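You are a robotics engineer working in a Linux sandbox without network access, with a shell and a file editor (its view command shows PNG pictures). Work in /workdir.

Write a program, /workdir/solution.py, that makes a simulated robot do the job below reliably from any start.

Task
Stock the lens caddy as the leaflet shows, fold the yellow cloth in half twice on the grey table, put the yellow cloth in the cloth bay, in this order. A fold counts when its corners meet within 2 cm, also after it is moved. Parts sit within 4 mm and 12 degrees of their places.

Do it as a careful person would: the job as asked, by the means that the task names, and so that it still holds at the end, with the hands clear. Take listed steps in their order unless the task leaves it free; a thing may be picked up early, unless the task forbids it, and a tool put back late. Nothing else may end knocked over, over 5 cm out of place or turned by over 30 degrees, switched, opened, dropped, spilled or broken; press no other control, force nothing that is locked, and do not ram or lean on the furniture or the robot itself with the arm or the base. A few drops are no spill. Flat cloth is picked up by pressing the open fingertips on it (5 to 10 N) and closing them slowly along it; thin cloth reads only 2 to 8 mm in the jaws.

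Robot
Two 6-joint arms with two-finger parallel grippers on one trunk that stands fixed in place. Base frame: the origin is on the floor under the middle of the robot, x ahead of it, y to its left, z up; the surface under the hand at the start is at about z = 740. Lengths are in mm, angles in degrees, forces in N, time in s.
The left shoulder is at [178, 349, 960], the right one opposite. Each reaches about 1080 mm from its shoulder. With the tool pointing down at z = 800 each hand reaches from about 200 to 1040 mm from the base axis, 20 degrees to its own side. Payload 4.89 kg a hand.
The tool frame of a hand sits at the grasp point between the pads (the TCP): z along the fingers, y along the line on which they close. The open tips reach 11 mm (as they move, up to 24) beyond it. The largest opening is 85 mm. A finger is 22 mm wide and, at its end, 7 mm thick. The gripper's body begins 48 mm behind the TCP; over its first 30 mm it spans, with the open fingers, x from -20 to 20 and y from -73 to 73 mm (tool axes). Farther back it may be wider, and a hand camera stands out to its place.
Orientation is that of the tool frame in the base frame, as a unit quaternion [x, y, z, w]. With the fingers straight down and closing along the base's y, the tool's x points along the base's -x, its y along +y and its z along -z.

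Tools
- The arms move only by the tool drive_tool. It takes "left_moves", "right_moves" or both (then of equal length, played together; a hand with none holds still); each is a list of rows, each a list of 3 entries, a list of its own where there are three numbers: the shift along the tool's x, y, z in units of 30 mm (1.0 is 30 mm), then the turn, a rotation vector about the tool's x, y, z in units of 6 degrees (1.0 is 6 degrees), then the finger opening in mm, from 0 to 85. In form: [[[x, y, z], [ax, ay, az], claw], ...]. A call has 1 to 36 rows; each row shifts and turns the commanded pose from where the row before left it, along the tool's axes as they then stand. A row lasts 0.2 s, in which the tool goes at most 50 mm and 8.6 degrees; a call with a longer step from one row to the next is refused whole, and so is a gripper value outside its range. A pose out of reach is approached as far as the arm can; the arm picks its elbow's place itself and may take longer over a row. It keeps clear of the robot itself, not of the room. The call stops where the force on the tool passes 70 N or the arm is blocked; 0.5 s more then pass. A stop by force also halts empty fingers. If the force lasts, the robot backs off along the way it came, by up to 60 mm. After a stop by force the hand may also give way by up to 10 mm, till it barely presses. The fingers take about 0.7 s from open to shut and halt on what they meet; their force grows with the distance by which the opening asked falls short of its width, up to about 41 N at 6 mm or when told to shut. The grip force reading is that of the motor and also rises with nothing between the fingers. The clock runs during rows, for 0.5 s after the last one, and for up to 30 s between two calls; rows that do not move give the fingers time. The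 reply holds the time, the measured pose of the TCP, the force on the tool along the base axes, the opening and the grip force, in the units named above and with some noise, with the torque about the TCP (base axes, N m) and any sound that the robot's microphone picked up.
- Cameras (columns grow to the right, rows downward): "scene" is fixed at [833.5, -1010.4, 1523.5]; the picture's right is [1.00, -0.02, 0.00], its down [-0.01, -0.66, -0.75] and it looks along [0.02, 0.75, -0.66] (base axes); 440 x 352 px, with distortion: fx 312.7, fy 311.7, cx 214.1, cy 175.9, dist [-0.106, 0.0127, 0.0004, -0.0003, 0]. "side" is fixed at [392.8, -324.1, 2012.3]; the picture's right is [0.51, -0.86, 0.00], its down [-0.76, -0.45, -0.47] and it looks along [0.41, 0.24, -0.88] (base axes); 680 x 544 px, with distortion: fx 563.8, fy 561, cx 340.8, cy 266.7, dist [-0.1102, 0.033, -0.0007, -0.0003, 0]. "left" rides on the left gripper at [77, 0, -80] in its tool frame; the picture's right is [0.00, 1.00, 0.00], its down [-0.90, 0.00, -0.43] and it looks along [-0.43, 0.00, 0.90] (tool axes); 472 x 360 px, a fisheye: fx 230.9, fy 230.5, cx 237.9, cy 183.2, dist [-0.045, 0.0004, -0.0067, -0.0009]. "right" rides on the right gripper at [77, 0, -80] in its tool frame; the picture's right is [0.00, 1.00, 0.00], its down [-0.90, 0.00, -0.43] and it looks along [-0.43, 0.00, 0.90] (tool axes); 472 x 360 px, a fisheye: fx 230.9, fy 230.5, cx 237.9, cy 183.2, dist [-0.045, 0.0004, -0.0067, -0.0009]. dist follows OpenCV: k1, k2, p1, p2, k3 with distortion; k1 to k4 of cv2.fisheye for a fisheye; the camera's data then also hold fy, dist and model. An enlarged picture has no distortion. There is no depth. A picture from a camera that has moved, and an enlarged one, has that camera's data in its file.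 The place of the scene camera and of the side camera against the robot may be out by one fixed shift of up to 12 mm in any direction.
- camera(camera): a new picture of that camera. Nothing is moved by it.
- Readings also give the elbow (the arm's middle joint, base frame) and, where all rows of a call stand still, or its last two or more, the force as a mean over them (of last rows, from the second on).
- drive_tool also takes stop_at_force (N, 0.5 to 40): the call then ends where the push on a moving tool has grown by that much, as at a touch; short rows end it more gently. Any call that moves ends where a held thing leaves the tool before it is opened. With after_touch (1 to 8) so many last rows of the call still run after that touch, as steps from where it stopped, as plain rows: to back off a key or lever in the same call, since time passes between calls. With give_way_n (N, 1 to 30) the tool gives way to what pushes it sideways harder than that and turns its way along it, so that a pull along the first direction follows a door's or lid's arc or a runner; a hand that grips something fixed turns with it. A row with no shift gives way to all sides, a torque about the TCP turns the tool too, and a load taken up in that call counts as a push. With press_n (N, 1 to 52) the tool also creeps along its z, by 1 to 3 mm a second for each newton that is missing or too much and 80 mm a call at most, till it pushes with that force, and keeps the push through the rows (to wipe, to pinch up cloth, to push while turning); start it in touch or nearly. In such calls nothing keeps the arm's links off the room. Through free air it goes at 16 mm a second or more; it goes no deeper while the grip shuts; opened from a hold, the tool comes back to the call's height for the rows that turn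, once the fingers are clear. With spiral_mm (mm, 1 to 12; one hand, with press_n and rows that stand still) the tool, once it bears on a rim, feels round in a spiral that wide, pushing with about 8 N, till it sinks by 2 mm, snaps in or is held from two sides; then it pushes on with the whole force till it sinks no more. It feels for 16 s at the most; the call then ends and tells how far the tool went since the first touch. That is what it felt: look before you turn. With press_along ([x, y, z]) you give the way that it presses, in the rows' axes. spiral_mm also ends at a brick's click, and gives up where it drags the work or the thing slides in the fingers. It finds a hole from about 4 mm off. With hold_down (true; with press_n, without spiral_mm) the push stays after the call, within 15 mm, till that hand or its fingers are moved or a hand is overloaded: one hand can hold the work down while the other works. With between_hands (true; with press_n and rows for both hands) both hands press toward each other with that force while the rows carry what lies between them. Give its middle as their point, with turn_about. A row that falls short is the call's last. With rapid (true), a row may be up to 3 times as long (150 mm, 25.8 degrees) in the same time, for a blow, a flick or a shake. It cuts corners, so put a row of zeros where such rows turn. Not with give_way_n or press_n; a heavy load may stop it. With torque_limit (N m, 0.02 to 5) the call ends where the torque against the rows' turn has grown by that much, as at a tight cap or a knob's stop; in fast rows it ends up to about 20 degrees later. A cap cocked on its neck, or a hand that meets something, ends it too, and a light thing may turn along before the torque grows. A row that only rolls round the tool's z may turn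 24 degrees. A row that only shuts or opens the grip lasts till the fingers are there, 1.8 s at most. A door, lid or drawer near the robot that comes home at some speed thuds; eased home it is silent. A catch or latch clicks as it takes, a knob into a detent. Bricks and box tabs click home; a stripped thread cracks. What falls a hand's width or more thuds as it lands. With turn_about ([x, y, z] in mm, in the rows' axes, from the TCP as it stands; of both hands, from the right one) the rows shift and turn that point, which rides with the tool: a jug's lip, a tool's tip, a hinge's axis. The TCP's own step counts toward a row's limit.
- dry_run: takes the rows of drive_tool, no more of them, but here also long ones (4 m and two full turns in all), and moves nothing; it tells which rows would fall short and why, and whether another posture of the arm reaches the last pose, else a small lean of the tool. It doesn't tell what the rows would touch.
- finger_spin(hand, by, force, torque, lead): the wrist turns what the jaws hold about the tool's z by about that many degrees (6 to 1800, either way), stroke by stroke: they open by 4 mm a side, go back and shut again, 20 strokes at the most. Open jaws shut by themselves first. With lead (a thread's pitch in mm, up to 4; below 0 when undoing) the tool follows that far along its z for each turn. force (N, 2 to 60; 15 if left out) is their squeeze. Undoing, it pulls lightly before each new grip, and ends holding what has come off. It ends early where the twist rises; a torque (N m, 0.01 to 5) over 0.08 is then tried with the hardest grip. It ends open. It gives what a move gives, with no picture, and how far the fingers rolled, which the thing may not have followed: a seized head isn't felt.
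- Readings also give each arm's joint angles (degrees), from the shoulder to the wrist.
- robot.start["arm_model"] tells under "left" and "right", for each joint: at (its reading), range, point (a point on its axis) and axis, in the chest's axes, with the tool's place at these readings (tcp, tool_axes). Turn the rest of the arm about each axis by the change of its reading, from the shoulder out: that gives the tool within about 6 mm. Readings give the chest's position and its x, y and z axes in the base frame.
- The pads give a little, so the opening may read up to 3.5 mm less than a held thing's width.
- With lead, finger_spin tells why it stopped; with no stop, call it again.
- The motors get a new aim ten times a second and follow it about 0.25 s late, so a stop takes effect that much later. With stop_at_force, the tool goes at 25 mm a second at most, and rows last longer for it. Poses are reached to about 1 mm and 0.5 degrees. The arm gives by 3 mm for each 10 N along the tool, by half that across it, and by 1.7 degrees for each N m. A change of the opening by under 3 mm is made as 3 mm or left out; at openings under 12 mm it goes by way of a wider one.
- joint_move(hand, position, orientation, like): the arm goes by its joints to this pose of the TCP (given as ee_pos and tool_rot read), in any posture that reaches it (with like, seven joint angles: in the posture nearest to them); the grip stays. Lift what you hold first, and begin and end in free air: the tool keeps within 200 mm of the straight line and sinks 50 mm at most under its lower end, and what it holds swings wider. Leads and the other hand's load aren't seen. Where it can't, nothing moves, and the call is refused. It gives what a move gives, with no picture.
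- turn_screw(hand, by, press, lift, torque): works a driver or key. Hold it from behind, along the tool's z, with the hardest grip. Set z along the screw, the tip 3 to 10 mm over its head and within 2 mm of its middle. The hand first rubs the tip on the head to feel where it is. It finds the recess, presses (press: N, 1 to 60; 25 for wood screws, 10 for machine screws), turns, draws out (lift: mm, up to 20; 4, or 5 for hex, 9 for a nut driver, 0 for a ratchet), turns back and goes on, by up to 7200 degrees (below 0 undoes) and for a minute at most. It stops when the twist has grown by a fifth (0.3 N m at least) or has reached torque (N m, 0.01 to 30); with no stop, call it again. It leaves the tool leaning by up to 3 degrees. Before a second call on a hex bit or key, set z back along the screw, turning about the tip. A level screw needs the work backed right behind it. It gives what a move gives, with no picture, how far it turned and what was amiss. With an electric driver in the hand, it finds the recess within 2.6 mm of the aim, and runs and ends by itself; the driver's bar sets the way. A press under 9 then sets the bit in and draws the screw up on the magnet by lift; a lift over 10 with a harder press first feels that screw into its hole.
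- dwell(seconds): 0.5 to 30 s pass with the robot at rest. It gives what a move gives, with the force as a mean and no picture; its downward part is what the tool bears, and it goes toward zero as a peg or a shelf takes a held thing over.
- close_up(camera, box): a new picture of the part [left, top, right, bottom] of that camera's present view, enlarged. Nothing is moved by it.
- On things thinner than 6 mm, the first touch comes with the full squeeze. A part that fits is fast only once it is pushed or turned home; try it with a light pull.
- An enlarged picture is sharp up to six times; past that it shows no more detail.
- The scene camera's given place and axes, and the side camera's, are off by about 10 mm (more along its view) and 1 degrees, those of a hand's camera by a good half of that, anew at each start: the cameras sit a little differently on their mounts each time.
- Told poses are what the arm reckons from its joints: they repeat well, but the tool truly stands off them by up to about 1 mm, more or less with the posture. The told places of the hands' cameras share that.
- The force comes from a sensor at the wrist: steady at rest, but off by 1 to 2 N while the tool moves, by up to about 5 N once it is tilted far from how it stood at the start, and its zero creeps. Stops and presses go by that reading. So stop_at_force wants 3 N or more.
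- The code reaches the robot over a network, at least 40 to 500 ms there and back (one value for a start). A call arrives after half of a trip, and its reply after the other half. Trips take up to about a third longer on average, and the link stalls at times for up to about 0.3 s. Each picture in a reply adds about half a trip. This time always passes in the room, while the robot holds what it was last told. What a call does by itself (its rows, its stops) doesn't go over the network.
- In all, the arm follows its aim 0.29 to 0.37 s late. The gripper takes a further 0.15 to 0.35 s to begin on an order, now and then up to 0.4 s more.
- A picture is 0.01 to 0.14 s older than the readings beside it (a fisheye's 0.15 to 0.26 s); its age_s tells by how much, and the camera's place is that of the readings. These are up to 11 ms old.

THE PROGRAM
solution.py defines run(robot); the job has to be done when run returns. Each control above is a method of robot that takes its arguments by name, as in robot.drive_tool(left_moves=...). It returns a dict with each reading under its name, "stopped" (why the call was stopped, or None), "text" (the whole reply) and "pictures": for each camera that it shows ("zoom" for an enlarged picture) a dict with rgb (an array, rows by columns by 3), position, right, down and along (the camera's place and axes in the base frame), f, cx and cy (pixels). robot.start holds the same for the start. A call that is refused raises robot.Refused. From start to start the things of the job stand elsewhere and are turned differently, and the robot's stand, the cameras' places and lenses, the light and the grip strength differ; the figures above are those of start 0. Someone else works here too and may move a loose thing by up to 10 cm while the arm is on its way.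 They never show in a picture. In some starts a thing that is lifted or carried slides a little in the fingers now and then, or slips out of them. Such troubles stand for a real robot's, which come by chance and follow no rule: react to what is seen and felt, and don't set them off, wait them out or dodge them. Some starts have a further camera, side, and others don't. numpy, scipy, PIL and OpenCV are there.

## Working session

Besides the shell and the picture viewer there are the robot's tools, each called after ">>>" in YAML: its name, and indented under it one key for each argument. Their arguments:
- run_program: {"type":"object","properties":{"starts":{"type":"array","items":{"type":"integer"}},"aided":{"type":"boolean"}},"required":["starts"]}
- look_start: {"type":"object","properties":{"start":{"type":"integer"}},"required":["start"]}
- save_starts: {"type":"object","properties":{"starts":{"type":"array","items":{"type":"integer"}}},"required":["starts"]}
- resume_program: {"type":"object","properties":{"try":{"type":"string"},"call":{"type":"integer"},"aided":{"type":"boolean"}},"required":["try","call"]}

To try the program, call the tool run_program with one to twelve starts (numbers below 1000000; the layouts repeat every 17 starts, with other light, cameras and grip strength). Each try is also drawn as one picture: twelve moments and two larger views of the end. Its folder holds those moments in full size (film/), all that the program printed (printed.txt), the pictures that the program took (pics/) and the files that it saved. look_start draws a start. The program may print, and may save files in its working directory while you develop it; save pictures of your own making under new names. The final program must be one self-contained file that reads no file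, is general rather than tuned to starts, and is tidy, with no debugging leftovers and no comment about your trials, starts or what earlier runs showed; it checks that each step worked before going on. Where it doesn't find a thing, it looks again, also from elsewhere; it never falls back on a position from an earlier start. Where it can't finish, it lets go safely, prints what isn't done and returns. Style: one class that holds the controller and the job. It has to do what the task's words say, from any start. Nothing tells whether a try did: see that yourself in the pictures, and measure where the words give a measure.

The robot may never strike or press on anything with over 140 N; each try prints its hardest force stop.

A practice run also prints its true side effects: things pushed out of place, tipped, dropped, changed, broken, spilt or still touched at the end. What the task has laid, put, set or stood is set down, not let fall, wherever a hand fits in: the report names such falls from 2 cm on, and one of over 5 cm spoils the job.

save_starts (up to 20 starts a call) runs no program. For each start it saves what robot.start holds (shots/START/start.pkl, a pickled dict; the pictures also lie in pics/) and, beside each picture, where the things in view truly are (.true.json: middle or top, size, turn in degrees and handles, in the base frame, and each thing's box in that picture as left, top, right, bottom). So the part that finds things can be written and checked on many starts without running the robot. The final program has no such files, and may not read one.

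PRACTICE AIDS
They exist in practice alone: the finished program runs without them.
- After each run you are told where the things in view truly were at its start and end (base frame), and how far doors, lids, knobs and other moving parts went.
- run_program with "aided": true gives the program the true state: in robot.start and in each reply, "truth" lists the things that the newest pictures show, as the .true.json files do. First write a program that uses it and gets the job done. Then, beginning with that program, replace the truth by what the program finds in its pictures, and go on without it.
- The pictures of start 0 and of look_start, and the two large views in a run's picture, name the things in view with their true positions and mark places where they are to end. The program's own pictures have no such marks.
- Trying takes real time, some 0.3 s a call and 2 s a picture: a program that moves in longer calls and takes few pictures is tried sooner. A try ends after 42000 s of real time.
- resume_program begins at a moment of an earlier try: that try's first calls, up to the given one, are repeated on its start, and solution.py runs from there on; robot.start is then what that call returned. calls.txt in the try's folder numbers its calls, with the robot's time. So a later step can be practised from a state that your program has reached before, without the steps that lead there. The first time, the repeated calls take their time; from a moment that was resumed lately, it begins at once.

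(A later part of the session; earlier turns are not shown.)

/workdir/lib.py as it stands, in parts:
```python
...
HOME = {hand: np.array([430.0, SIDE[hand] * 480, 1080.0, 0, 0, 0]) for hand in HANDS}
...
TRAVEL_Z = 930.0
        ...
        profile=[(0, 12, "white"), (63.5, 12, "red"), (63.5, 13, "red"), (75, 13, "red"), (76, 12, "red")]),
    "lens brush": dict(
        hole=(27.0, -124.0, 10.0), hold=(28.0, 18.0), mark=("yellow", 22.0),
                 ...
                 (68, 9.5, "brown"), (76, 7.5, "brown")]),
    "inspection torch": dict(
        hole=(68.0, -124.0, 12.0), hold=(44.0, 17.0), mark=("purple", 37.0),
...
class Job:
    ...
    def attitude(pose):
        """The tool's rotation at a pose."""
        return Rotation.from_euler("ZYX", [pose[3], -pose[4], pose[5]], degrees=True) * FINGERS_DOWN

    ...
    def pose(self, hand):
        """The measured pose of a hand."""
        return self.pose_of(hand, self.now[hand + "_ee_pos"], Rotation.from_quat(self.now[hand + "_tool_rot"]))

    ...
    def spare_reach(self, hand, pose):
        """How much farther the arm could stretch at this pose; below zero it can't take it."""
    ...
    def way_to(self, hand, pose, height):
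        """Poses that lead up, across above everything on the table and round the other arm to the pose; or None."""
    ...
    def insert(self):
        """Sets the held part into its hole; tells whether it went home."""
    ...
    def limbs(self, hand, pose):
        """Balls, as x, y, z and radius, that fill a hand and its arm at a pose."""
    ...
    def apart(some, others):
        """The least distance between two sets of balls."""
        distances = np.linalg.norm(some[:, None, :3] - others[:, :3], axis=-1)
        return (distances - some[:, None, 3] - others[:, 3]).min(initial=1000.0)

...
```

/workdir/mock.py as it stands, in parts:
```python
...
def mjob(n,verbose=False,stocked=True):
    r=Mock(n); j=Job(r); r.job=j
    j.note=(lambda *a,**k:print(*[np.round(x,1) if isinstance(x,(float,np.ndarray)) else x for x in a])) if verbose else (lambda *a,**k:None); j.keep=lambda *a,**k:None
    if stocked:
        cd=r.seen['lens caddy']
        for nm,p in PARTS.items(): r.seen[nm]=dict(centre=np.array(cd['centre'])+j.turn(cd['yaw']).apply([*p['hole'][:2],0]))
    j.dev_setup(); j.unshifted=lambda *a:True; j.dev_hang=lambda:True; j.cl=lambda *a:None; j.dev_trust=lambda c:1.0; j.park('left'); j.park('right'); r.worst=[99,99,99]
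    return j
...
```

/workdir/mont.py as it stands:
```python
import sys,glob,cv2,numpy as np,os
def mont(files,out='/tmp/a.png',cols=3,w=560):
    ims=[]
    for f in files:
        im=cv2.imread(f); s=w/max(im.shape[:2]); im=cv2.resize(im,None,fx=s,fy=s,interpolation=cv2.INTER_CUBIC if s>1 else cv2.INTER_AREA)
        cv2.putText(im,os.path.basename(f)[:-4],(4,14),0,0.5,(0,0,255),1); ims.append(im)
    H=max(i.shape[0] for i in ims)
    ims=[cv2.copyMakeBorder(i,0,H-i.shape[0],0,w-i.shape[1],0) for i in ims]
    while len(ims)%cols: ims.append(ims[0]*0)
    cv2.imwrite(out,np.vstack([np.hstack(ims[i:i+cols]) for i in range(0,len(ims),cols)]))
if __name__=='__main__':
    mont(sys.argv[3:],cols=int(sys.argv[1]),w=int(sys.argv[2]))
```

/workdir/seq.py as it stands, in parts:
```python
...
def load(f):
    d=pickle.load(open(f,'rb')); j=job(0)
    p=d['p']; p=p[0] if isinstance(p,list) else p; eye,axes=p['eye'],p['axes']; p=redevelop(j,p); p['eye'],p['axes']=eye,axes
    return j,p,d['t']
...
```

View /tmp/a.png

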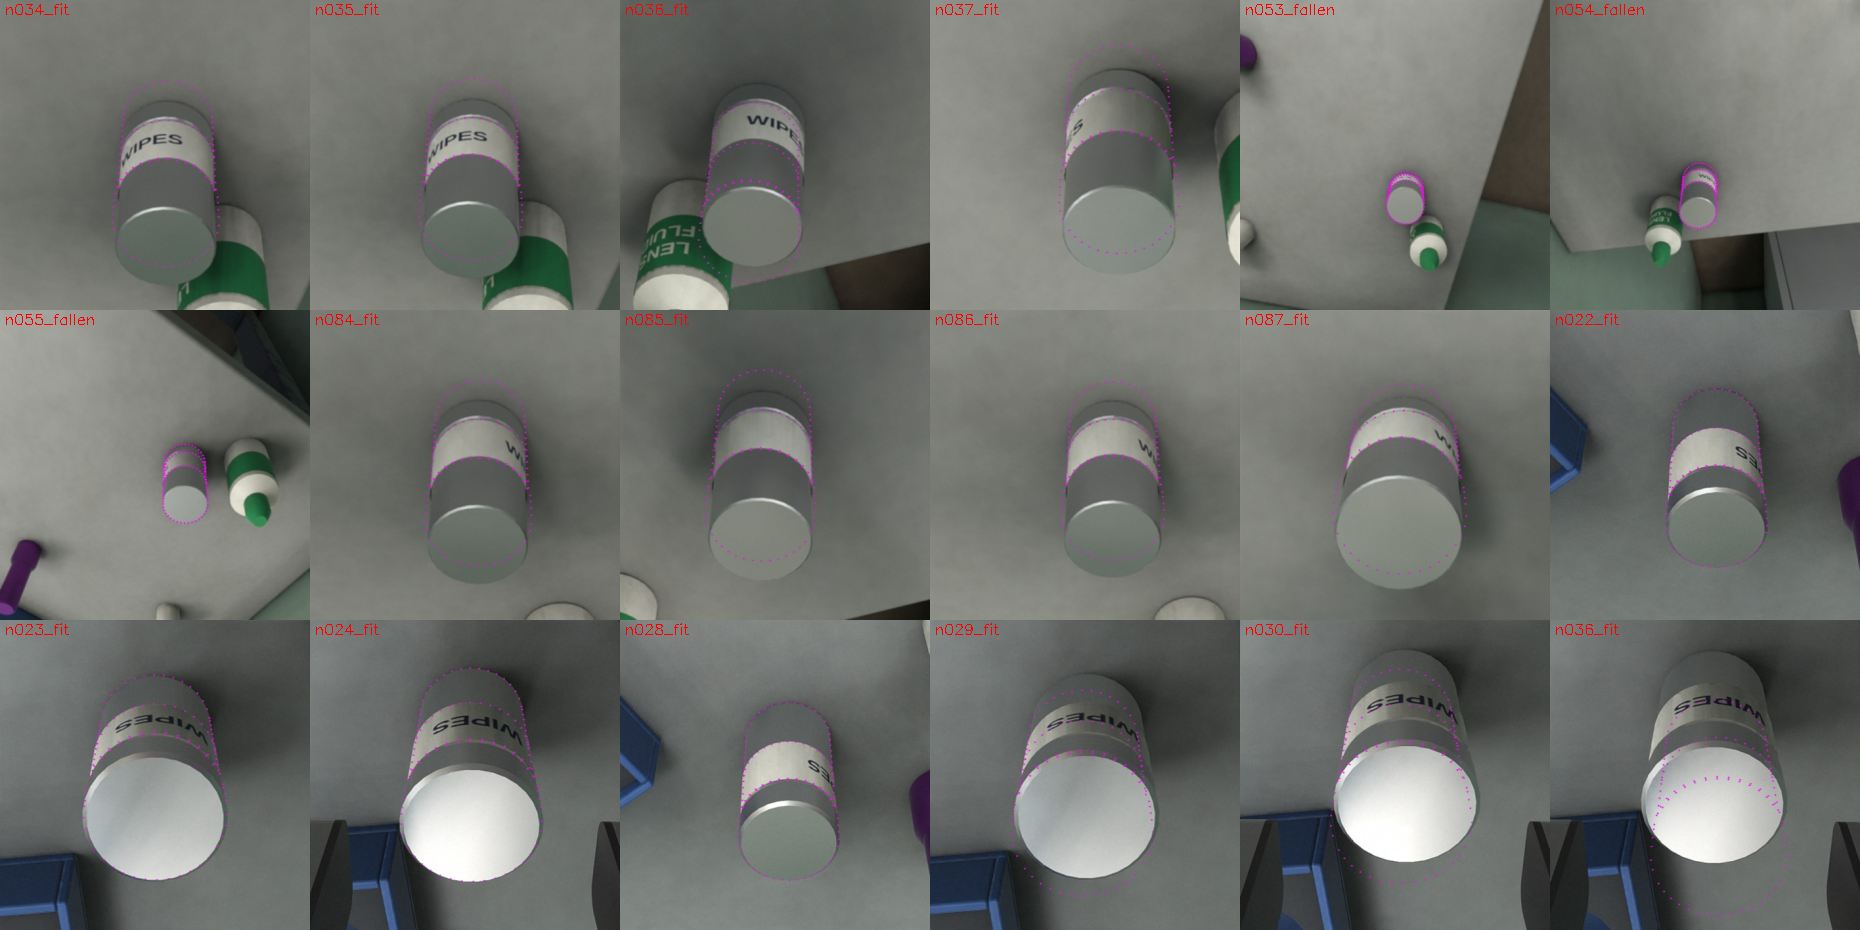

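```bash
cd /workdir && for s in 36 47; do echo == $s; awk '$2>60 && $2<420' runs/042_start$s/log.txt | grep -v "wipes tin\|stop the push\|spot [sli]" | cut -c7-190 | head -62; done
```

```text
== 36
  79.3 c41  calibration left [2.5,-1.7,3.9,-0.3,0.5,-0.3] 0.99 [813.9,152.0,740.0] -91.32
  79.3 c41  spot air blower [(0.62, [734.0, -3.0, 740.0])]
  86.2 c43 n001 fit lens fluid bottle 0.75 0.98 [581.7,194.0,740.0]
  89.2 c45 n002 fit swab tube 0.68 0.94 [595.2,299.9,740.0]
 131.2 c62  calibration right [-4.9,1.2,-5.7,-0.0,-0.3,-0.2] 0.99 [813.9,151.7,740.0] -91.27
 141.4 c65 n003 fit spare lens 0.71 0.88 [566.9,1.1,740.0]
 141.4 c66  plan spare lens 9.00 [566.9,1.1,786.3,-27.8,0.0,0.0] 70.00
 146.1 c68 n004 fit spare lens 0.76 0.85 [566.8,1.1,740.0]
 151.0 c70 n005 fit spare lens 0.71 0.83 [567.3,0.9,740.0]
 157.8 c72  grip spare lens 51.50 21.60 [0.5, 0.0, 0.1]
 165.5 c76 n006 held spare lens 0.87 0.71 [0.1,-0.0,0.3] 0 51.50
 165.5 c76 n007 caddy 0.93 [813.4,152.4,740.0] -91.28
 171.3 c78 n008 held spare lens 0.86 0.88 [0.8,0.0,-0.9] 0 51.50
 171.3 c78 n009 caddy 0.98 [813.9,152.1,740.0] -91.31
 174.2 c80 n010 held spare lens 0.81 0.89 [-7.5,0.0,5.1] 0 51.50
 174.2 c80 n011 caddy 0.99 [814.3,151.8,740.0] -91.34
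 178.7 c82  stop stopped in row 8 (left hand): the force on the tool changed by as much as was asked; the commanded pose now li
 178.7 c82  insert spare lens [0.1,-0.4,13.0,0.2,-0.1,-0.1] [0.8, -0.3, -0.7]
 192.7 c83  stop stopped in row 4 (left hand): it sank and bears again, or is held from two sides; the commanded pose is now th
 192.7 c83  spiral [-1.2,-4.8,0.3,1.6,-0.4,-0.6]
 201.0 c87 n012 seated spare lens 0.58 0.60 [-0.5,-0.0,0.2] 2.55
 204.5 c89 n013 fit air blower 0.75 0.99 [735.6,-3.9,740.0]
 204.5 c90  plan air blower 9.00 [735.6,-3.9,791.7,-22.4,0.0,0.0] 57.00
 208.5 c92 n014 fit air blower 0.79 1.00 [735.6,-3.9,740.0]
 211.2 c94 n015 fit air blower 0.79 1.00 [735.8,-3.8,740.0]
 219.2 c96  grip air blower 36.50 6.20 [-0.2, 0.2, 2.0]
 225.9 c100 n016 held air blower 0.81 0.86 [0.6,0.0,-0.4] 0 36.00
 225.9 c100 n017 caddy 0.92 [808.7,158.3,740.0] -90.80
 232.1 c102 n018 held air blower 0.84 0.96 [-2.4,0.0,6.6] 6 36.00
 232.1 c102 n019 caddy 1.00 [809.3,158.3,740.0] -90.75
 234.9 c104 n020 held air blower 0.88 0.79 [0.0,-0.0,-0.2] 0 36.00
 234.9 c104 n021 caddy 1.00 [809.3,158.2,740.0] -90.74
 242.1 c108  stop stopped in row 10 (left hand): the force on the tool changed by as much as was asked; the commanded pose now l
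 242.1 c108  insert air blower [0.2,0.6,11.9,-0.1,0.3,-0.1] [0.8, -0.4, -0.3]
 247.6 c109  stop stopped in row 4 (left hand): it sank and bears again, or is held from two sides; the commanded pose is now th
 247.6 c109  spiral [7.4,-7.7,-4.1,0.3,3.0,-0.7]
 254.8 c113 n022 seated air blower 0.38 0.31 [-4.2,-2.0,2.2] 1.76
 259.7 c115 n023 seated air blower 0.20 0.31 [1.1,-1.2,-1.9] 1.69
 266.7 c117 n024 seated air blower 0.19 0.17 [0.5,1.0,0.2] 0.56
 266.7 c118 n025 again air blower
 290.8 c130  spot caddy 1.24
 294.6 c132 n026 caddy 0.85 [808.1,157.8,740.0] -90.83
 294.6 c132  spot air blower [(0.34, [757.0, 144.0, 744.0])]
 298.0 c134 n027 fit air blower 0.39 0.31 [769.2,139.0,744.0]
 302.0 c136 n028 fit air blower 0.26 0.28 [761.2,154.5,744.0]
 307.7 c138 n029 fit air blower 0.38 0.23 [764.2,136.7,744.0]
 311.9 c140 n030 fit lens fluid bottle 0.75 0.96 [581.9,193.8,740.0]
 315.0 c142 n031 fit swab tube 0.65 0.94 [595.6,300.1,740.0]
 321.3 c144  OTHER IN THE WAY left [466.1,-368.3,933.5,-54.0,24.5,0.0] [451.2,-404.1,935.3,6.0,25.0,-0.0] [430.3,-481.4,1076.8,0.0,-0.1,0.3] True
 325.1 c145  OTHER IN THE WAY left [466.2,-368.2,933.4,-54.0,24.5,0.0] [451.2,-404.1,935.3,6.0,25.0,-0.0] [430.5,-480.3,1080.1,-0.0,-0.1,-0.2] True
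 328.4 c146  OTHER IN THE WAY left [466.2,-368.2,933.4,-54.0,24.5,0.0] [451.2,-404.1,935.3,6.0,25.0,-0.0] [429.6,-479.4,1080.2,0.0,-0.1,0.3] True
 331.6 c147  OTHER IN THE WAY left [466.2,-368.2,933.4,-54.0,24.5,0.0] [451.2,-404.1,935.3,6.0,25.0,-0.0] [430.4,-480.6,1079.9,0.0,0.3,-0.2] True
 334.9 c148  UNFINISHED the arms are in each other's way
== 47
  64.9 c41  calibration left [2.1,-2.6,1.0,-0.2,0.3,-0.3] 0.98 [848.4,214.4,740.0] -85.71
  64.9 c41  spot air blower [(0.63, [841.0, 8.0, 740.0])]
  71.4 c43 n001 fit lens fluid bottle 0.58 0.98 [691.1,-8.3,740.0]
 112.1 c62  calibration right [2.3,6.3,-2.5,0.0,0.4,-0.3] 1.00 [848.7,213.4,740.0] -85.76
 121.1 c65 n003 fit spare lens 0.65 0.86 [619.9,155.8,740.0]
 121.1 c66  plan spare lens 9.00 [619.9,155.8,786.3,-12.8,0.0,0.0] 70.00
 124.7 c68 n004 fit spare lens 0.71 0.82 [620.2,155.8,740.0]
 128.8 c70 n005 fit spare lens 0.05 0.17 [630.7,150.9,740.0]
 130.2 c72 n006 again spare lens
 146.7 c84  spot caddy 1.32
 149.8 c86 n007 caddy 0.91 [847.6,213.6,740.0] -85.78
 149.8 c86  spot air blower [(0.55, [841.0, 8.0, 740.0])]
 153.1 c88 n008 fit lens fluid bottle 0.63 0.98 [691.0,-8.3,740.0]
 161.0 c92 n010 fit spare lens 0.67 0.84 [623.1,101.9,740.0]
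 161.0 c93  plan spare lens 9.00 [623.1,101.9,786.3,-17.5,0.0,0.0] 70.00
 164.3 c95 n011 fit spare lens 0.71 0.83 [623.2,101.7,740.0]
 168.4 c97 n012 fit spare lens 0.67 0.86 [623.3,101.9,740.0]
 173.1 c99  grip spare lens 51.20 17.30 [-0.5, 0.0, 0.0]
 179.4 c103 n013 held spare lens 0.85 0.68 [-0.6,-0.0,5.9] 0 50.70
 179.4 c103 n014 caddy 0.82 [848.3,215.1,740.0] -85.46
 184.3 c105 n015 held spare lens 0.86 0.83 [0.6,-0.0,-1.6] 0 50.70
 184.3 c105 n016 caddy 1.00 [848.5,214.0,740.0] -85.77
 186.3 c107 n017 held spare lens 0.92 0.89 [0.4,-0.0,-0.2] 0 50.70
 186.3 c107 n018 caddy 1.00 [848.4,214.2,740.0] -85.76
 192.9 c111  stop stopped in row 15 (left hand): the force on the tool changed by as much as was asked; the commanded pose now l
 192.9 c111  insert spare lens [0.3,0.2,0.5,-0.3,0.1,-0.0] [-0.3, 0.0, 0.6]
 200.1 c115 n019 seated spare lens 0.33 0.92 [-0.8,0.1,1.8] 0.43
 203.0 c117 n020 fit air blower 0.77 0.97 [841.4,9.2,740.0]
 203.0 c118  plan air blower 9.00 [841.4,9.2,791.7,-19.0,0.0,0.0] 57.00
 205.9 c120 n021 fit air blower 0.74 1.00 [842.4,9.2,740.0]
 207.8 c122 n022 fit air blower 0.77 1.00 [842.2,9.3,740.0]
 214.7 c124  grip air blower 36.10 7.50 [-0.2, 0.2, 2.4]
 220.8 c128 n023 held air blower 0.73 0.85 [-3.4,-0.0,9.6] 6 36.10
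 220.8 c128 n024 caddy 0.91 [848.0,214.8,740.0] -85.67
 226.0 c130 n025 held air blower 0.87 0.86 [0.8,-0.0,-2.2] 0 36.10
 226.0 c130 n026 caddy 1.00 [848.4,214.4,740.0] -85.67
 228.1 c132 n027 held air blower 0.91 0.86 [0.7,-0.0,0.0] 0 36.10
 228.1 c132 n028 caddy 1.00 [848.2,214.7,740.0] -85.68
 233.7 c136  stop stopped in row 11 (left hand): the force on the tool changed by as much as was asked; the commanded pose now l
 233.7 c136  insert air blower [0.4,-1.4,10.2,-0.0,0.1,0.1] [1.8, -0.9, 0.5]
 241.2 c137  stop stopped in row 4 (left hand): it sank and bears again, or is held from two sides; the commanded pose is now th
 241.2 c137  spiral [7.9,-9.2,-5.4,0.4,-0.1,-0.4]
 248.0 c141 n029 seated air blower 0.36 0.26 [-9.4,-2.5,13.5] 4.23
 252.1 c143 n030 seated air blower 0.21 0.35 [-2.1,-11.6,16.6] 5.62
 258.3 c145 n031 seated air blower 0.13 0.21 [-0.3,0.8,-1.2] 4.63
 258.3 c146 n032 again air blower
 277.2 c158  spot caddy 1.32
 280.3 c160 n033 caddy 0.85 [847.5,214.1,740.0] -85.76
 280.3 c160  spot air blower [(0.34, [794.0, 196.0, 744.0])]
 282.9 c162 n034 fit air blower 0.36 0.21 [801.3,194.7,744.0]
 286.1 c164 n035 fit air blower 0.23 0.29 [799.8,209.5,744.0]
 291.0 c166 n036 fit air blower 0.41 0.34 [803.5,188.8,744.0]
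 294.1 c168 n037 fit lens fluid bottle 0.57 0.99 [690.9,-8.4,740.0]
 298.5 c170  fallen? air blower 0.35 [794.0,196.0,744.0] [0.0,0.0,1.0]
 311.6 c176 n039 fallen air blower 0.53 [792.1,203.8,751.6] [0.2,-0.3,0.9]
 311.6 c176 n040 fallen air blower 0.53 [792.1,203.8,751.6] [0.2,-0.3,0.9]
 311.6 c176 n041 fallen air blower 0.53 [792.1,203.8,751.6] [0.2,-0.3,0.9]
 311.6 c176  fallen plan air blower 9.81 [802.5,191.5,798.4,-49.9,-10.0,0.0] 61.00
 329.6 c179  grip air blower 36.40 6.30 [0.5, 0.6, 0.2]
 334.0 c183 n042 held air blower 0.78 0.86 [-0.4,0.0,1.4] 0 36.10
 337.7 c185 n043 held air blower 0.82 0.86 [-0.7,-0.0,0.3] 0 36.10
 342.7 c186  stop stopped in row 22 (left hand): the held thing left the tool; the commanded pose is now the measured one
```

```bash
cd /workdir/runs && python3 ../mont.py 6 310 042_start36/n0{06,08,10,12,16,18,20,22,23}* 042_start47/n0{23,25,27,29,30,39}* 042_start37/n0{39,41,42}*; awk '$2>280 && $2<780' 042_start37/log.txt | grep  "blower\|spiral" | cut -c7-150; cat /workdir/runs/*_start*/log.txt | grep " insert " | awk '{print $(NF-3), $0}' | cut -c1-10 >/dev/null; for d in 042_*; do grep -h " insert \| spiral " $d/log.txt | sed 's/.*insert //; s/.*spiral/   SPIRAL/' | cut -d']' -f1 | tr '\n' '|' | sed 's/spare lens/L/;s/air blower/A/g;s/wipes tin/T/;s/lens fluid bottle/B/;s/swab tube/S/;s/lens brush/R/;s/inspection torch/O/' | sed -E 's/\[([-0-9.]+),([-0-9.]+),([-0-9.]+)[^|]*/\1,\2,\3/g'; echo; done
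```

```text
 281.5 c133 n034 fit air blower 0.79 1.00 [814.1,422.5,740.0]
 288.4 c135  grip air blower 36.50 8.20 [0.2, -0.5, 1.0]
 294.5 c139 n035 held air blower 0.70 0.88 [-2.3,0.0,8.8] 6 36.50
 299.6 c141 n037 held air blower 0.90 0.96 [0.7,0.0,-1.8] 0 36.50
 301.8 c143 n039 held air blower 0.87 0.89 [-0.6,0.0,0.8] 0 36.50
 305.9 c145  insert air blower [0.7,-0.0,10.5,-0.4,-0.2,0.6] [2.9, 0.1, 1.0]
 314.5 c146  spiral [9.1,1.0,1.7,0.3,-0.4,0.1]
 320.4 c150 n041 seated air blower 0.49 0.45 [-2.0,1.1,4.1] 1.67
 324.6 c152 n042 seated air blower 0.12 0.45 [-1.3,-5.3,7.8] 0.82
 331.0 c154 n043 seated air blower 0.21 0.31 [0.1,1.9,5.1] 1.12
 331.0 c155 n044 again air blower
 353.6 c169  spot air blower [(0.41, [832.0, 260.0, 744.0])]
 356.3 c171 n046 fit air blower 0.54 0.63 [844.9,261.8,744.0]
 470.7 c215 n068 fit air blower 0.51 0.47 [834.2,263.6,744.0]
 474.1 c217 n069 fit air blower 0.27 0.37 [834.8,267.6,744.0]
 478.9 c219 n070 fit air blower 0.26 0.20 [832.3,257.4,744.0]
 478.9 c220 n071 again air blower
 500.4 c234  spot air blower [(0.4, [832.0, 263.0, 744.0])]
 503.1 c236 n073 fit air blower 0.53 0.52 [843.8,262.3,744.0]
 506.4 c238 n074 fit air blower 0.30 0.43 [834.6,262.2,744.0]
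 511.2 c240 n075 fit air blower 0.32 0.32 [837.3,261.2,744.0]
 561.5 c264  fallen? air blower 0.41 [826.0,260.0,762.0] [0.0,0.0,1.0]
 576.1 c270 n088 fallen air blower 0.55 [824.6,263.7,751.2] [0.4,-0.0,0.9]
 576.1 c270 n089 fallen air blower 0.55 [824.6,263.7,751.2] [0.4,-0.0,0.9]
 576.1 c270 n090 fallen air blower 0.55 [824.6,263.7,751.2] [0.4,-0.0,0.9]
 635.0 c288  fallen plan air blower 9.90 [840.1,262.5,798.2,-4.4,-10.0,0.0] 61.00
 652.7 c291  grip air blower 35.90 8.10 [0.3, 0.9, 2.8]
 657.4 c295 n100 held air blower 0.85 0.92 [-0.3,0.0,-0.2] 0 35.90
 661.5 c297 n101 held air blower 0.84 0.92 [-0.0,0.0,0.3] 0 35.90
 669.9 c299  set down air blower [663.8,320.3,740.4] 0.25 [661.7,320.4,791.6,3.2,11.1,-0.2]
 674.0 c302 n102 again air blower
 693.9 c316  spot air blower [(0.61, [662.0, 320.0, 740.0])]
L 0.7,0.1,0.1|A -0.1,-0.8,0.5|B 0.5,-0.7,0.8|S 0.0,0.6,1.0|R -0.6,-0.3,-0.4|O 0.6,0.1,0.5|
L 0.1,-0.3,-0.3|A 0.4,-0.4,10.7|   SPIRAL 0.7,-2.0,-9.1|T -0.1,0.4,-0.0|B -0.1,-0.3,0.3|S 1.0,0.0,-0.2|R 0.7,-0.0,-0.0|O 0.0,-0.3,-0.8|
L 0.1,-0.4,13.0|   SPIRAL -1.2,-4.8,0.3|A 0.2,0.6,11.9|   SPIRAL 7.4,-7.7,-4.1|
L -0.2,0.3,1.4|A 0.7,-0.0,10.5|   SPIRAL 9.1,1.0,1.7|A -0.5,0.0,-0.3|B -0.1,0.1,0.8|S -0.1,0.1,0.0|R 0.0,0.2,1.0|O -0.3,0.2,0.4|
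L -0.3,0.3,0.3|A 0.2,-0.5,-0.0|T 0.4,-0.6,-0.0|B 0.2,-0.1,1.1|S -0.1,0.1,0.7|R -0.4,-0.8,17.7|   SPIRAL -2.7,-0.9,-0.2|O 0.6,0.2,-0.2|
L -0.1,0.2,0.1|A -1.0,-0.3,1.3|T 0.1,0.7,0.3|B 0.2,-0.1,0.5|S -0.5,-0.9,0.3|R 0.5,-0.7,0.6|O -0.2,0.6,0.0|
L -0.3,0.0,0.2|A 0.5,0.6,-0.1|T -0.5,-0.5,0.1|B -0.4,-0.2,0.4|S 0.2,0.0,0.4|R 0.3,-0.1,0.3|O 0.3,-0.2,0.3|
L 0.4,-0.6,1.1|A -0.4,0.1,-0.1|T 0.2,-1.0,0.0|B 0.7,-0.2,0.4|S -0.1,-0.2,0.3|R -0.5,-0.8,17.8|   SPIRAL -3.9,0.8,-1.4|O 0.0,-0.8,0.1|
L -0.1,-0.2,1.0|A -0.4,0.7,-0.2|T 0.2,-0.6,0.5|B 0.2,-1.1,0.7|S 0.3,-0.4,-0.1|R -0.1,-0.3,0.6|O 0.4,-0.0,23.6|   SPIRAL 0.3,2.1,6.1|
L 0.2,1.0,0.4|A -0.0,-0.7,-0.2|B 0.2,-0.2,0.8|S 0.9,0.3,0.3|R 0.7,-0.1,0.3|O -0.1,1.0,23.5|   SPIRAL 0.3,1.1,21.7|inspection torch 0.5,-0.4,-0.1|
L 0.3,0.2,0.5|A 0.4,-1.4,10.2|   SPIRAL 7.9,-9.2,-5.4|T -0.3,-0.6,0.8|B 0.4,0.2,2.5|S -0.1,0.1,0.7|R 0.8,0.1,0.2|O -0.2,-0.4,0.1|
L 1.1,-0.6,0.2|A -0.4,-0.4,0.1|T -0.2,0.3,0.5|B 0.6,-0.1,0.7|S -0.4,-0.1,0.3|R -0.4,0.0,1.0|O -0.1,-0.6,0.2|
```

View /tmp/a.png

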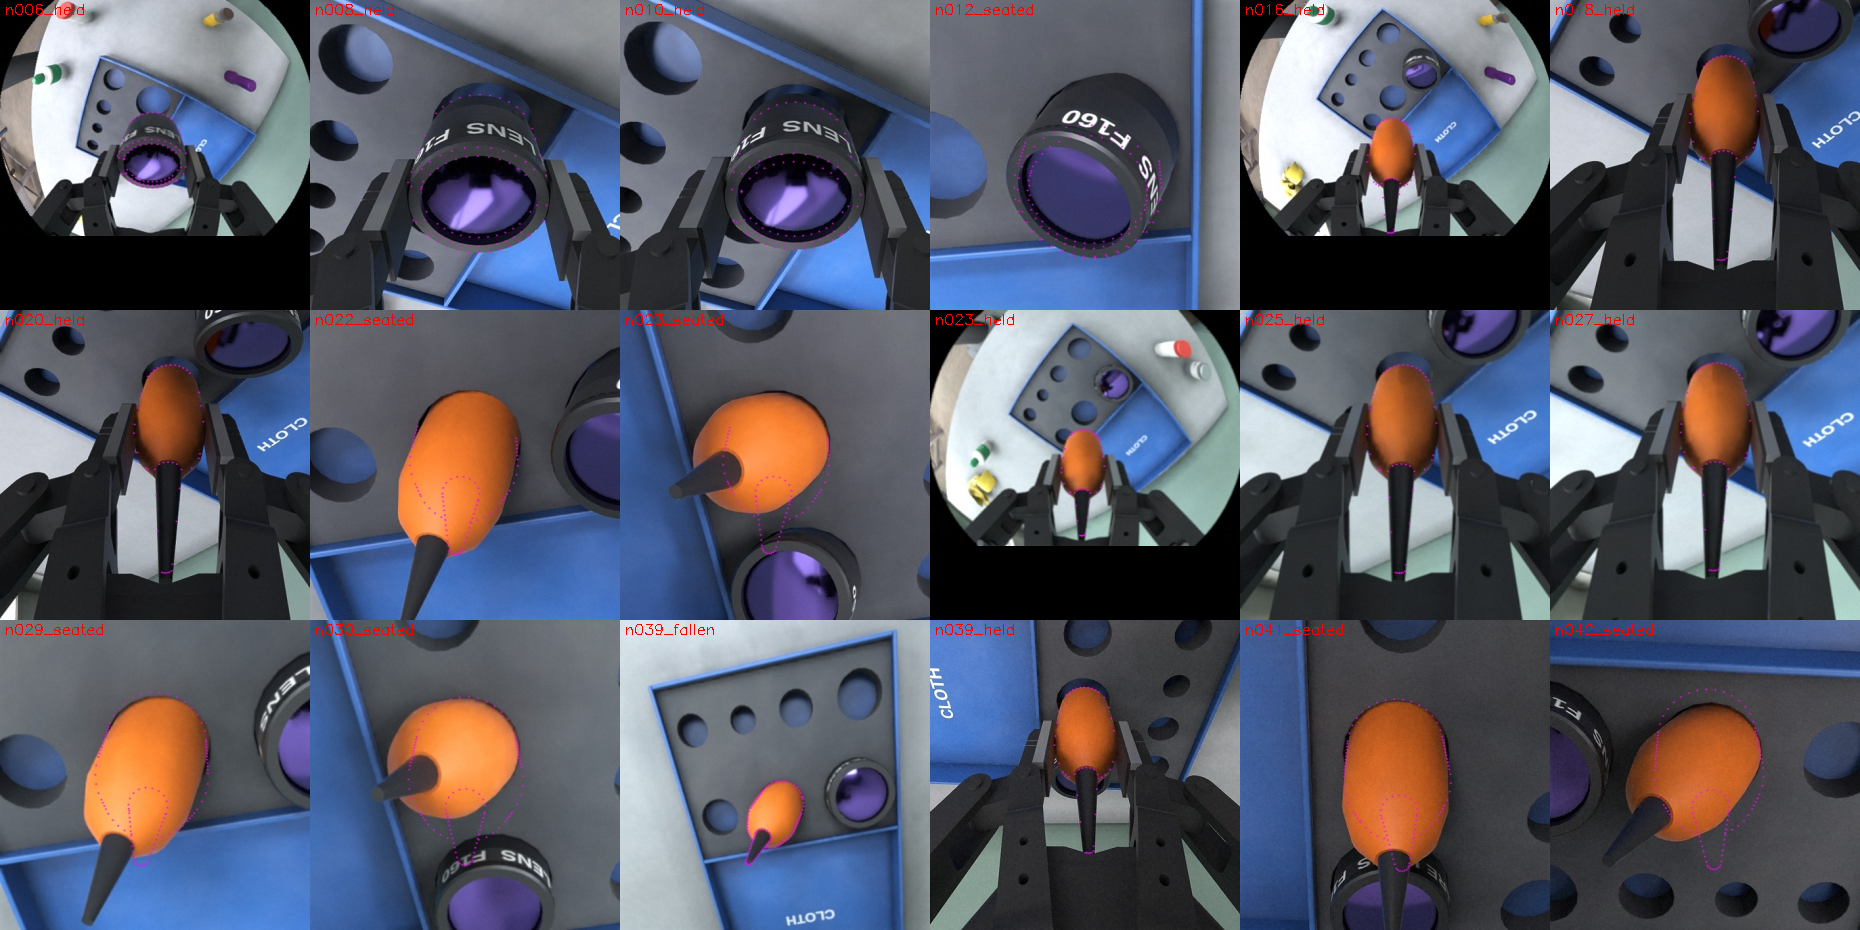

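```bash
cd /workdir/runs && ls 042_start36 | grep -v "^n[0-9]\|^k[0-9]"; ls 042_start36/pics | tail -5; python3 -c "
import json,glob
t=json.load(open(glob.glob('/workdir/shots/2/pics/*left.true.json')[0]))
for x in t['things'][:3]: print(x)
"; for d in 042_*; do echo $d $(grep -h " held " $d/log.txt | sed 's/spare lens/L/;s/air blower/A/g;s/wipes tin/T/;s/lens fluid bottle/B/;s/swab tube/S/;s/lens brush/R/;s/inspection torch/O/' | awk '{split(substr($9,2,length($9)-2),a,","); if (a[1]^2+a[3]^2>4 || $10!=0) printf "%s:%s(%.0f,%.0f)t%d ", $4,$6,a[1],a[3],$10}'); done
```

```text
calls.txt
film
film.png
log.txt
pics
printed.txt
solution.py
170_zoom.png
173_zoom.json
173_zoom.png
175_zoom.json
175_zoom.png
{'name': 'lens caddy', 'centre': [814.0, 152.0, 754.0], 'size': [182.0, 316.0, 28.0], 'yaw': -91.0, 'tilt': 0, 'foot_top_z': [740.0, 768.0], 'box': [159, 191, 249, 296]}
{'name': 'spare lens', 'centre': [566.0, 1.0, 761.0], 'size': [52.0, 52.0, 42.0], 'yaw': -147.0, 'tilt': 0, 'foot_top_z': [740.0, 782.0], 'box': [112, 142, 142, 173]}
{'name': 'air blower', 'centre': [735.0, -4.0, 789.0], 'size': [40.0, 40.0, 98.0], 'yaw': 119.0, 'tilt': 0, 'foot_top_z': [740.0, 838.0], 'box': [125, 214, 152, 250]}
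042_start34 stop:in(0,0)t0 stop:in(0,0)t0 n056:T(3,5)t0 n079:T(2,4)t6 n080:T(-2,3)t0
042_start35 n021:A(-1,6)t6 stop:in(0,0)t0
042_start36 n010:L(-8,5)t0 stop:in(0,0)t0 n018:A(-2,7)t6 stop:in(0,0)t0
042_start37 n035:A(-2,9)t6 stop:in(0,0)t0
042_start39 stop:in(0,0)t0
042_start40 n006:L(-2,4)t0 n008:L(2,-4)t0
042_start42 n009:L(1,-2)t0 n069:O(1,-2)t0
042_start43 n007:L(-2,5)t0 stop:in(0,0)t0
042_start45 n069:O(6,-5)t0 stop:in(0,0)t0
042_start46 n084:R(1,2)t0 n094:O(-2,13)t0 n096:O(1,-2)t0 n098:O(6,-6)t0 n100:O(-5,4)t0
042_start47 n013:L(-1,6)t0 n023:A(-3,10)t6 n025:A(1,-2)t0 stop:in(0,0)t0 stop:in(0,0)t0
042_start49 n007:L(-2,3)t0 n009:L(2,-4)t0 stop:in(0,0)t0
```

```bash
cd /workdir && grep -A3 -B8 "OTHER IN" runs/042_start40/log.txt | cut -c7-260 | head -24; grep -B6 -A12 "OTHER IN" runs/042_start35/log.txt | cut -c7-260; cat > /tmp/t.py <<'EOF'
import sys; sys.path.insert(0,'/workdir')
from mock import *
def setpose(j,h,p):
    p=np.array(p,float); j.now=j.robot.now=dict(j.now); j.now[h+'_ee_pos']=p[:3]; j.now[h+'_tool_rot']=j.attitude(p).as_quat()
j=mjob(6); setpose(j,'right',[801.7,109.3,883.1,5.4,0,0]); j.opening['right']=30
o=j.limbs('left',j.pose('left'))
for back in (0,60,120,180):
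  for z in (883,953,1080):
    p=np.array([801.7-back,109.3,z,5.4,0,0]); b=j.limbs('right',p); print(back,z,j.spare_reach('right',p).round(),j.apart(b,o).round(),j.apart(b,j.clutter).round())
print(j.way_to('right',HOME['right'],TRAVEL_Z))
EOF
python3 /tmp/t.py
```

```text
 828.0 c402  stow 2.67 27.19 0.00 4.91
 835.1 c405 n084 unshifted right 38 833
 841.6 c408  pinched right [676.2,-143.3,767.1,-90.6,-0.0,0.5] [-20.3,0.6,4.1] 4.00
 842.9 c409  CL taken [[562, -197, 741], [565, -198, 745], [587, -213, 743], [576, -201, 741]] 773.00 0.23 sides [15.0,5.0,27.0,16.0] diag [30.0,12.0]
 849.9 c410  CL hang [[860, -178, 741], [861, -175, 747], [883, -151, 741], [866, -164, 741]] 771.00 0.24 sides [15.0,7.0,33.0,21.0] diag [35.0,13.0]
 849.9 c410  widths 29.90 3.60
 855.4 c411  CL placed [[878, 13, 761], [878, 13, 764], [896, 45, 747], [877, 12, 753]] 777.00 0.23 sides [8.0,3.0,40.0,39.0] diag [39.0,11.0]
 857.8 c412  CL opened [[878, 13, 761], [878, 13, 764], [896, 46, 748], [877, 12, 753]] 777.00 0.25 sides [8.0,3.0,41.0,39.0] diag [40.0,11.0]
 861.9 c415  OTHER IN THE WAY left [430.3,480.4,1079.7,0.1,0.1,-0.1] [820.8,85.8,1030.4,0.0,0.0,-0.0] [801.7,109.3,883.1,5.4,0.3,0.1] True
 867.5 c416  OTHER IN THE WAY left [430.4,480.4,1079.7,0.1,0.1,-0.1] [820.8,85.8,1030.4,0.0,0.0,-0.0] [800.5,108.3,893.7,5.4,0.5,0.1] True
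 872.3 c417  OTHER IN THE WAY left [430.4,480.4,1079.7,0.1,0.1,-0.1] [820.8,85.8,1030.4,0.0,0.0,-0.0] [799.4,107.8,905.8,5.4,0.7,0.2] True
 877.1 c418  OTHER IN THE WAY left [430.3,480.4,1079.7,0.1,0.1,-0.1] [820.8,85.8,1030.4,0.0,0.0,-0.0] [798.2,106.8,916.9,5.4,0.9,0.3] True
 885.6 c419  UNFINISHED the arms are in each other's way
 703.3 c339  CL opened [[486, 8, 741], [489, 8, 742], [474, -243, 742], [479, -243, 741]] 764.00 0.48 sides [251.0,3.0,251.0,5.0] diag [251.0,251.0]
 720.3 c349  CL STATE [[486, 8, 741], [489, 8, 742], [474, -243, 742], [479, -243, 741]] 760.00 0.48 sides [251.0,3.0,251.0,5.0] diag [251.0,251.0]
 720.3 c349  PAIRS fold1 ab 3 cd 5 | ad 251 bc 251 | ac 251 bd 251
 720.3 c349  misfit [128.3,260.2] 4.44 0.51
 720.3 c349  halve [32.0, 8.746666666666666] -1 [584.4,-121.9,761.2,-182.6,16.0,0.0] [502.9,-118.2,761.2,-2.6,16.0,0.0]
 733.0 c353 n080 unshifted left 217 1145
 733.0 c353  OTHER IN THE WAY right [503.2,-114.5,805.5,-2.6,15.9,0.1] [430.0,-480.0,1080.0,0.0,0.0,0.0] [584.9,-117.7,806.7,-182.8,15.8,-0.1] True
 748.2 c357 n081 caddy 0.76 [747.4,115.4,740.0] -104.58
 761.4 c365  CL STATE [[486, 8, 741], [489, 8, 742], [474, -243, 742], [479, -243, 741]] 760.00 0.48 sides [251.0,3.0,251.0,5.0] diag [251.0,251.0]
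 761.4 c365  PAIRS fold2 ab 3 cd 5 | ad 251 bc 251 | ac 251 bd 251
 769.6 c372  CL STATE [[486, 8, 741], [489, 8, 742], [474, -243, 742], [479, -243, 741]] 760.00 0.48 sides [251.0,3.0,251.0,5.0] diag [251.0,251.0]
 769.6 c372  flaw [126.0,254.0,121.0,248.0] [284.0,275.0] [5.0,8.0,4.0,5.0] 0.51 [-0.9,1.4,6.4,22.8]
 769.6 c372  corners ([476, -241], 95, 0.9, 1.0, 2) ([601, -254], 85, 1.0, 1.0, 123) ([609, 0], 82, 0.7, 1.0, 120) ([487, 6], 93, 1.0, 1.0, 1)
 769.6 c372  hold 1.27 40.17 [477.0,-242.0] [609.0,-0.0]
 769.6 c372  hold 1.23 34.95 [602.0,-254.0] [609.0,-0.0]
 783.5 c376 n084 unshifted left 186 943
 800.1 c384  CL STATE [[486, 8, 741], [489, 8, 742], [474, -243, 742], [479, -243, 741]] 760.00 0.48 sides [251.0,3.0,251.0,5.0] diag [251.0,251.0]
 800.1 c384  flaw [125.0,254.0,120.0,248.0] [285.0,274.0] [5.0,8.0,4.0,4.0] 0.50 [-0.6,1.5,5.6,14.2]
 800.1 c384  corners ([476, -240], 96, 0.9, 1.0, 3) ([601, -254], 84, 0.9, 1.0, 122) ([608, 0], 82, 0.7, 1.0, 119) ([487, 7], 94, 0.9, 1.0, 1)
0 883 -11.0 357.0 63.0
0 953 -28.0 359.0 109.0
0 1080 -72.0 359.0 222.0
60 883 37.0 342.0 68.0
60 953 19.0 342.0 113.0
60 1080 -28.0 344.0 224.0
120 883 83.0 328.0 93.0
120 953 64.0 329.0 137.0
120 1080 14.0 321.0 239.0
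180 883 127.0 297.0 122.0
180 953 107.0 297.0 171.0
180 1080 54.0 291.0 265.0
[array([801.7, 109.3, 930. ,   5.4,   0. ,   0. ]), array([781.7, 109.3, 930. ,   5.4,  -0. ,   0. ]), array([ 410., -480., 1080.,    0.,    0.,    0.]), array([ 430., -480., 1080.,    0.,    0.,    0.])]
```

```bash
cd /workdir && sed -n '412,420p' runs/042_start40/calls.txt | cut -c1-400; grep -h "SHORT" runs/04[0-2]*/log.txt | cut -c1-420 | head; python3 mont.py 4 470 runs/042_start35/n08[0-9]_unsh*
```

```text
412 857.8 s drive_tool
413 859.4 s drive_tool
414 860.8 s drive_tool
415 861.9 s drive_tool
416 867.5 s drive_tool
417 872.3 s drive_tool
418 877.1 s drive_tool
419 885.6 s drive_tool
  927  177.0 c81  SHORT 103.19 [680.4,-107.0,841.2,93.9,-15.9,-0.0] [714.7,-105.1,810.4,94.2,-16.0,0.0] [908.9,-30.8,895.1,-76.7,-22.5,2.4] [916.4,-88.3,809.7,79.2,8.0,0.0] time_s: 177.0
 2898  528.1 c238  SHORT 181.40 [805.9,-183.3,941.3,-104.0,27.4,3.4] [857.6,-69.6,809.7,-178.7,-8.0,0.0] [845.2,-266.5,828.8,-145.8,-10.1,1.3] [860.4,-240.6,809.7,-148.7,-8.0,0.0] time_s: 528.1
```

View /tmp/a.png

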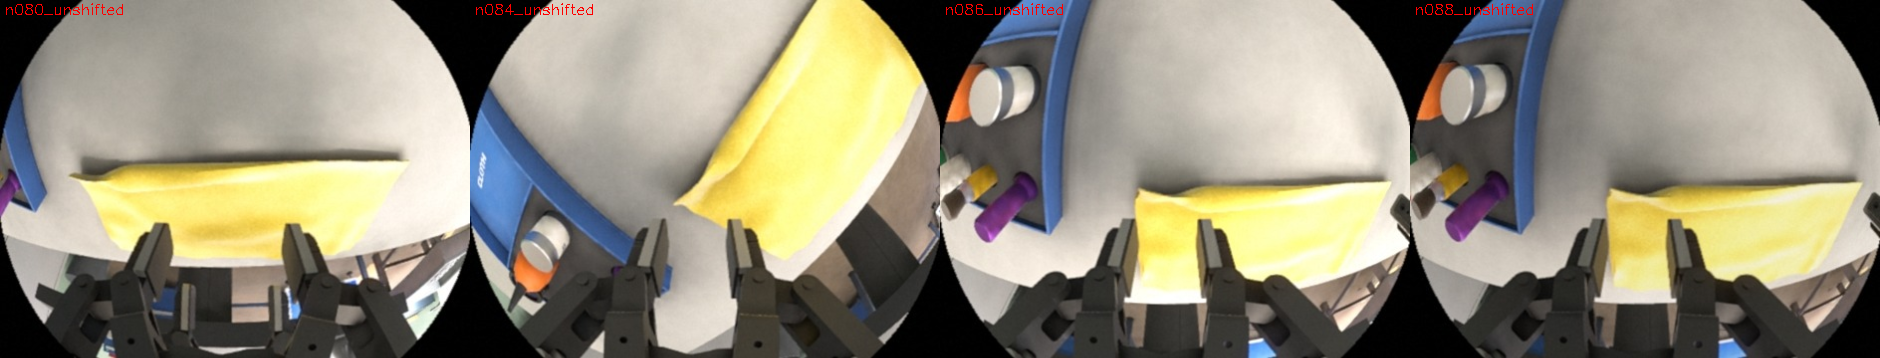

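```bash
cd /workdir && cat seq.py && python3 seq.py 042 12 34 46 47 37 39 49
```

```text
from devlib import *
import re,os
def load(f):
    d=pickle.load(open(f,'rb')); j=job(0)
    p=d['p']; p=p[0] if isinstance(p,list) else p; eye,axes=p['eye'],p['axes']; p=redevelop(j,p); p['eye'],p['axes']=eye,axes
    return j,p,d['t']
def tiles(d,T=220,size=400,sel=None):
    log=open(d+'/log.txt').read(); out=[]
    fs=sorted(glob.glob(d+'/k*_cloth.pkl'))
    parts=re.split(r'CL (?:STATE|FOLD|CARRY)',log)[1:]
    for i,f in enumerate(fs):
        if sel and not sel(i,len(fs)): continue
        j,p,t=load(f); mid=np.r_[t['centre'][:2],742.]
        g=j.plane(mid-size/2,mid+size/2,size/T,742.); im=np.clip(j.sample(p['tone'],j.project(p,g))*175,0,255).astype(np.uint8).copy()
        P=lambda q:tuple(int(round(v)) for v in ((np.array(q[:2])-g[0,0,:2])*T/size)[::-1])
        for k,q in enumerate(t['own_corners']): cv2.circle(im,P(q),2,(255,0,0),-1); cv2.putText(im,'abcd'[k],P(np.array(q)+[-3,3,0]),0,.4,(200,0,0),1,cv2.LINE_AA)
        if i<len(parts):
            m=re.search(r'pinched (.*)',parts[i])
            if m:
                for h,pose,w in re.findall(r'(left|right) (\[\S*\]) \S* (\S+)',m.group(1)):
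                    pose=np.array(eval(pose)); R=j.attitude(pose)
                    for sg in (1,-1): cv2.line(im,P(pose[:3]+R.apply([11,sg*17,23])),P(pose[:3]+R.apply([-11,sg*17,23])),(0,0,255) if h=='left' else (0,130,0),2)
                    cv2.putText(im,w[:3],P(pose[:3]+[6,-14,0]),0,.38,(0,0,0),1,cv2.LINE_AA)
            m=re.search(r'stretched (\d+)',parts[i])
            if m: cv2.putText(im,'s'+m.group(1),(3,T-5),0,.45,(0,0,160),1,cv2.LINE_AA)
        cv2.putText(im,'%s.%d'%(d.split('start')[-1],i),(3,13),0,.45,(0,0,200),1,cv2.LINE_AA); out.append(im)
    return out
if __name__=='__main__':
    run,cols=sys.argv[1],int(sys.argv[2]); ims=[]
    for s in sys.argv[3:]:
        t=tiles(f'runs/{run}_start{s}')[:cols]; ims+=t+[t[0]*0]*(cols-len(t))
    grid(ims,cols)
```

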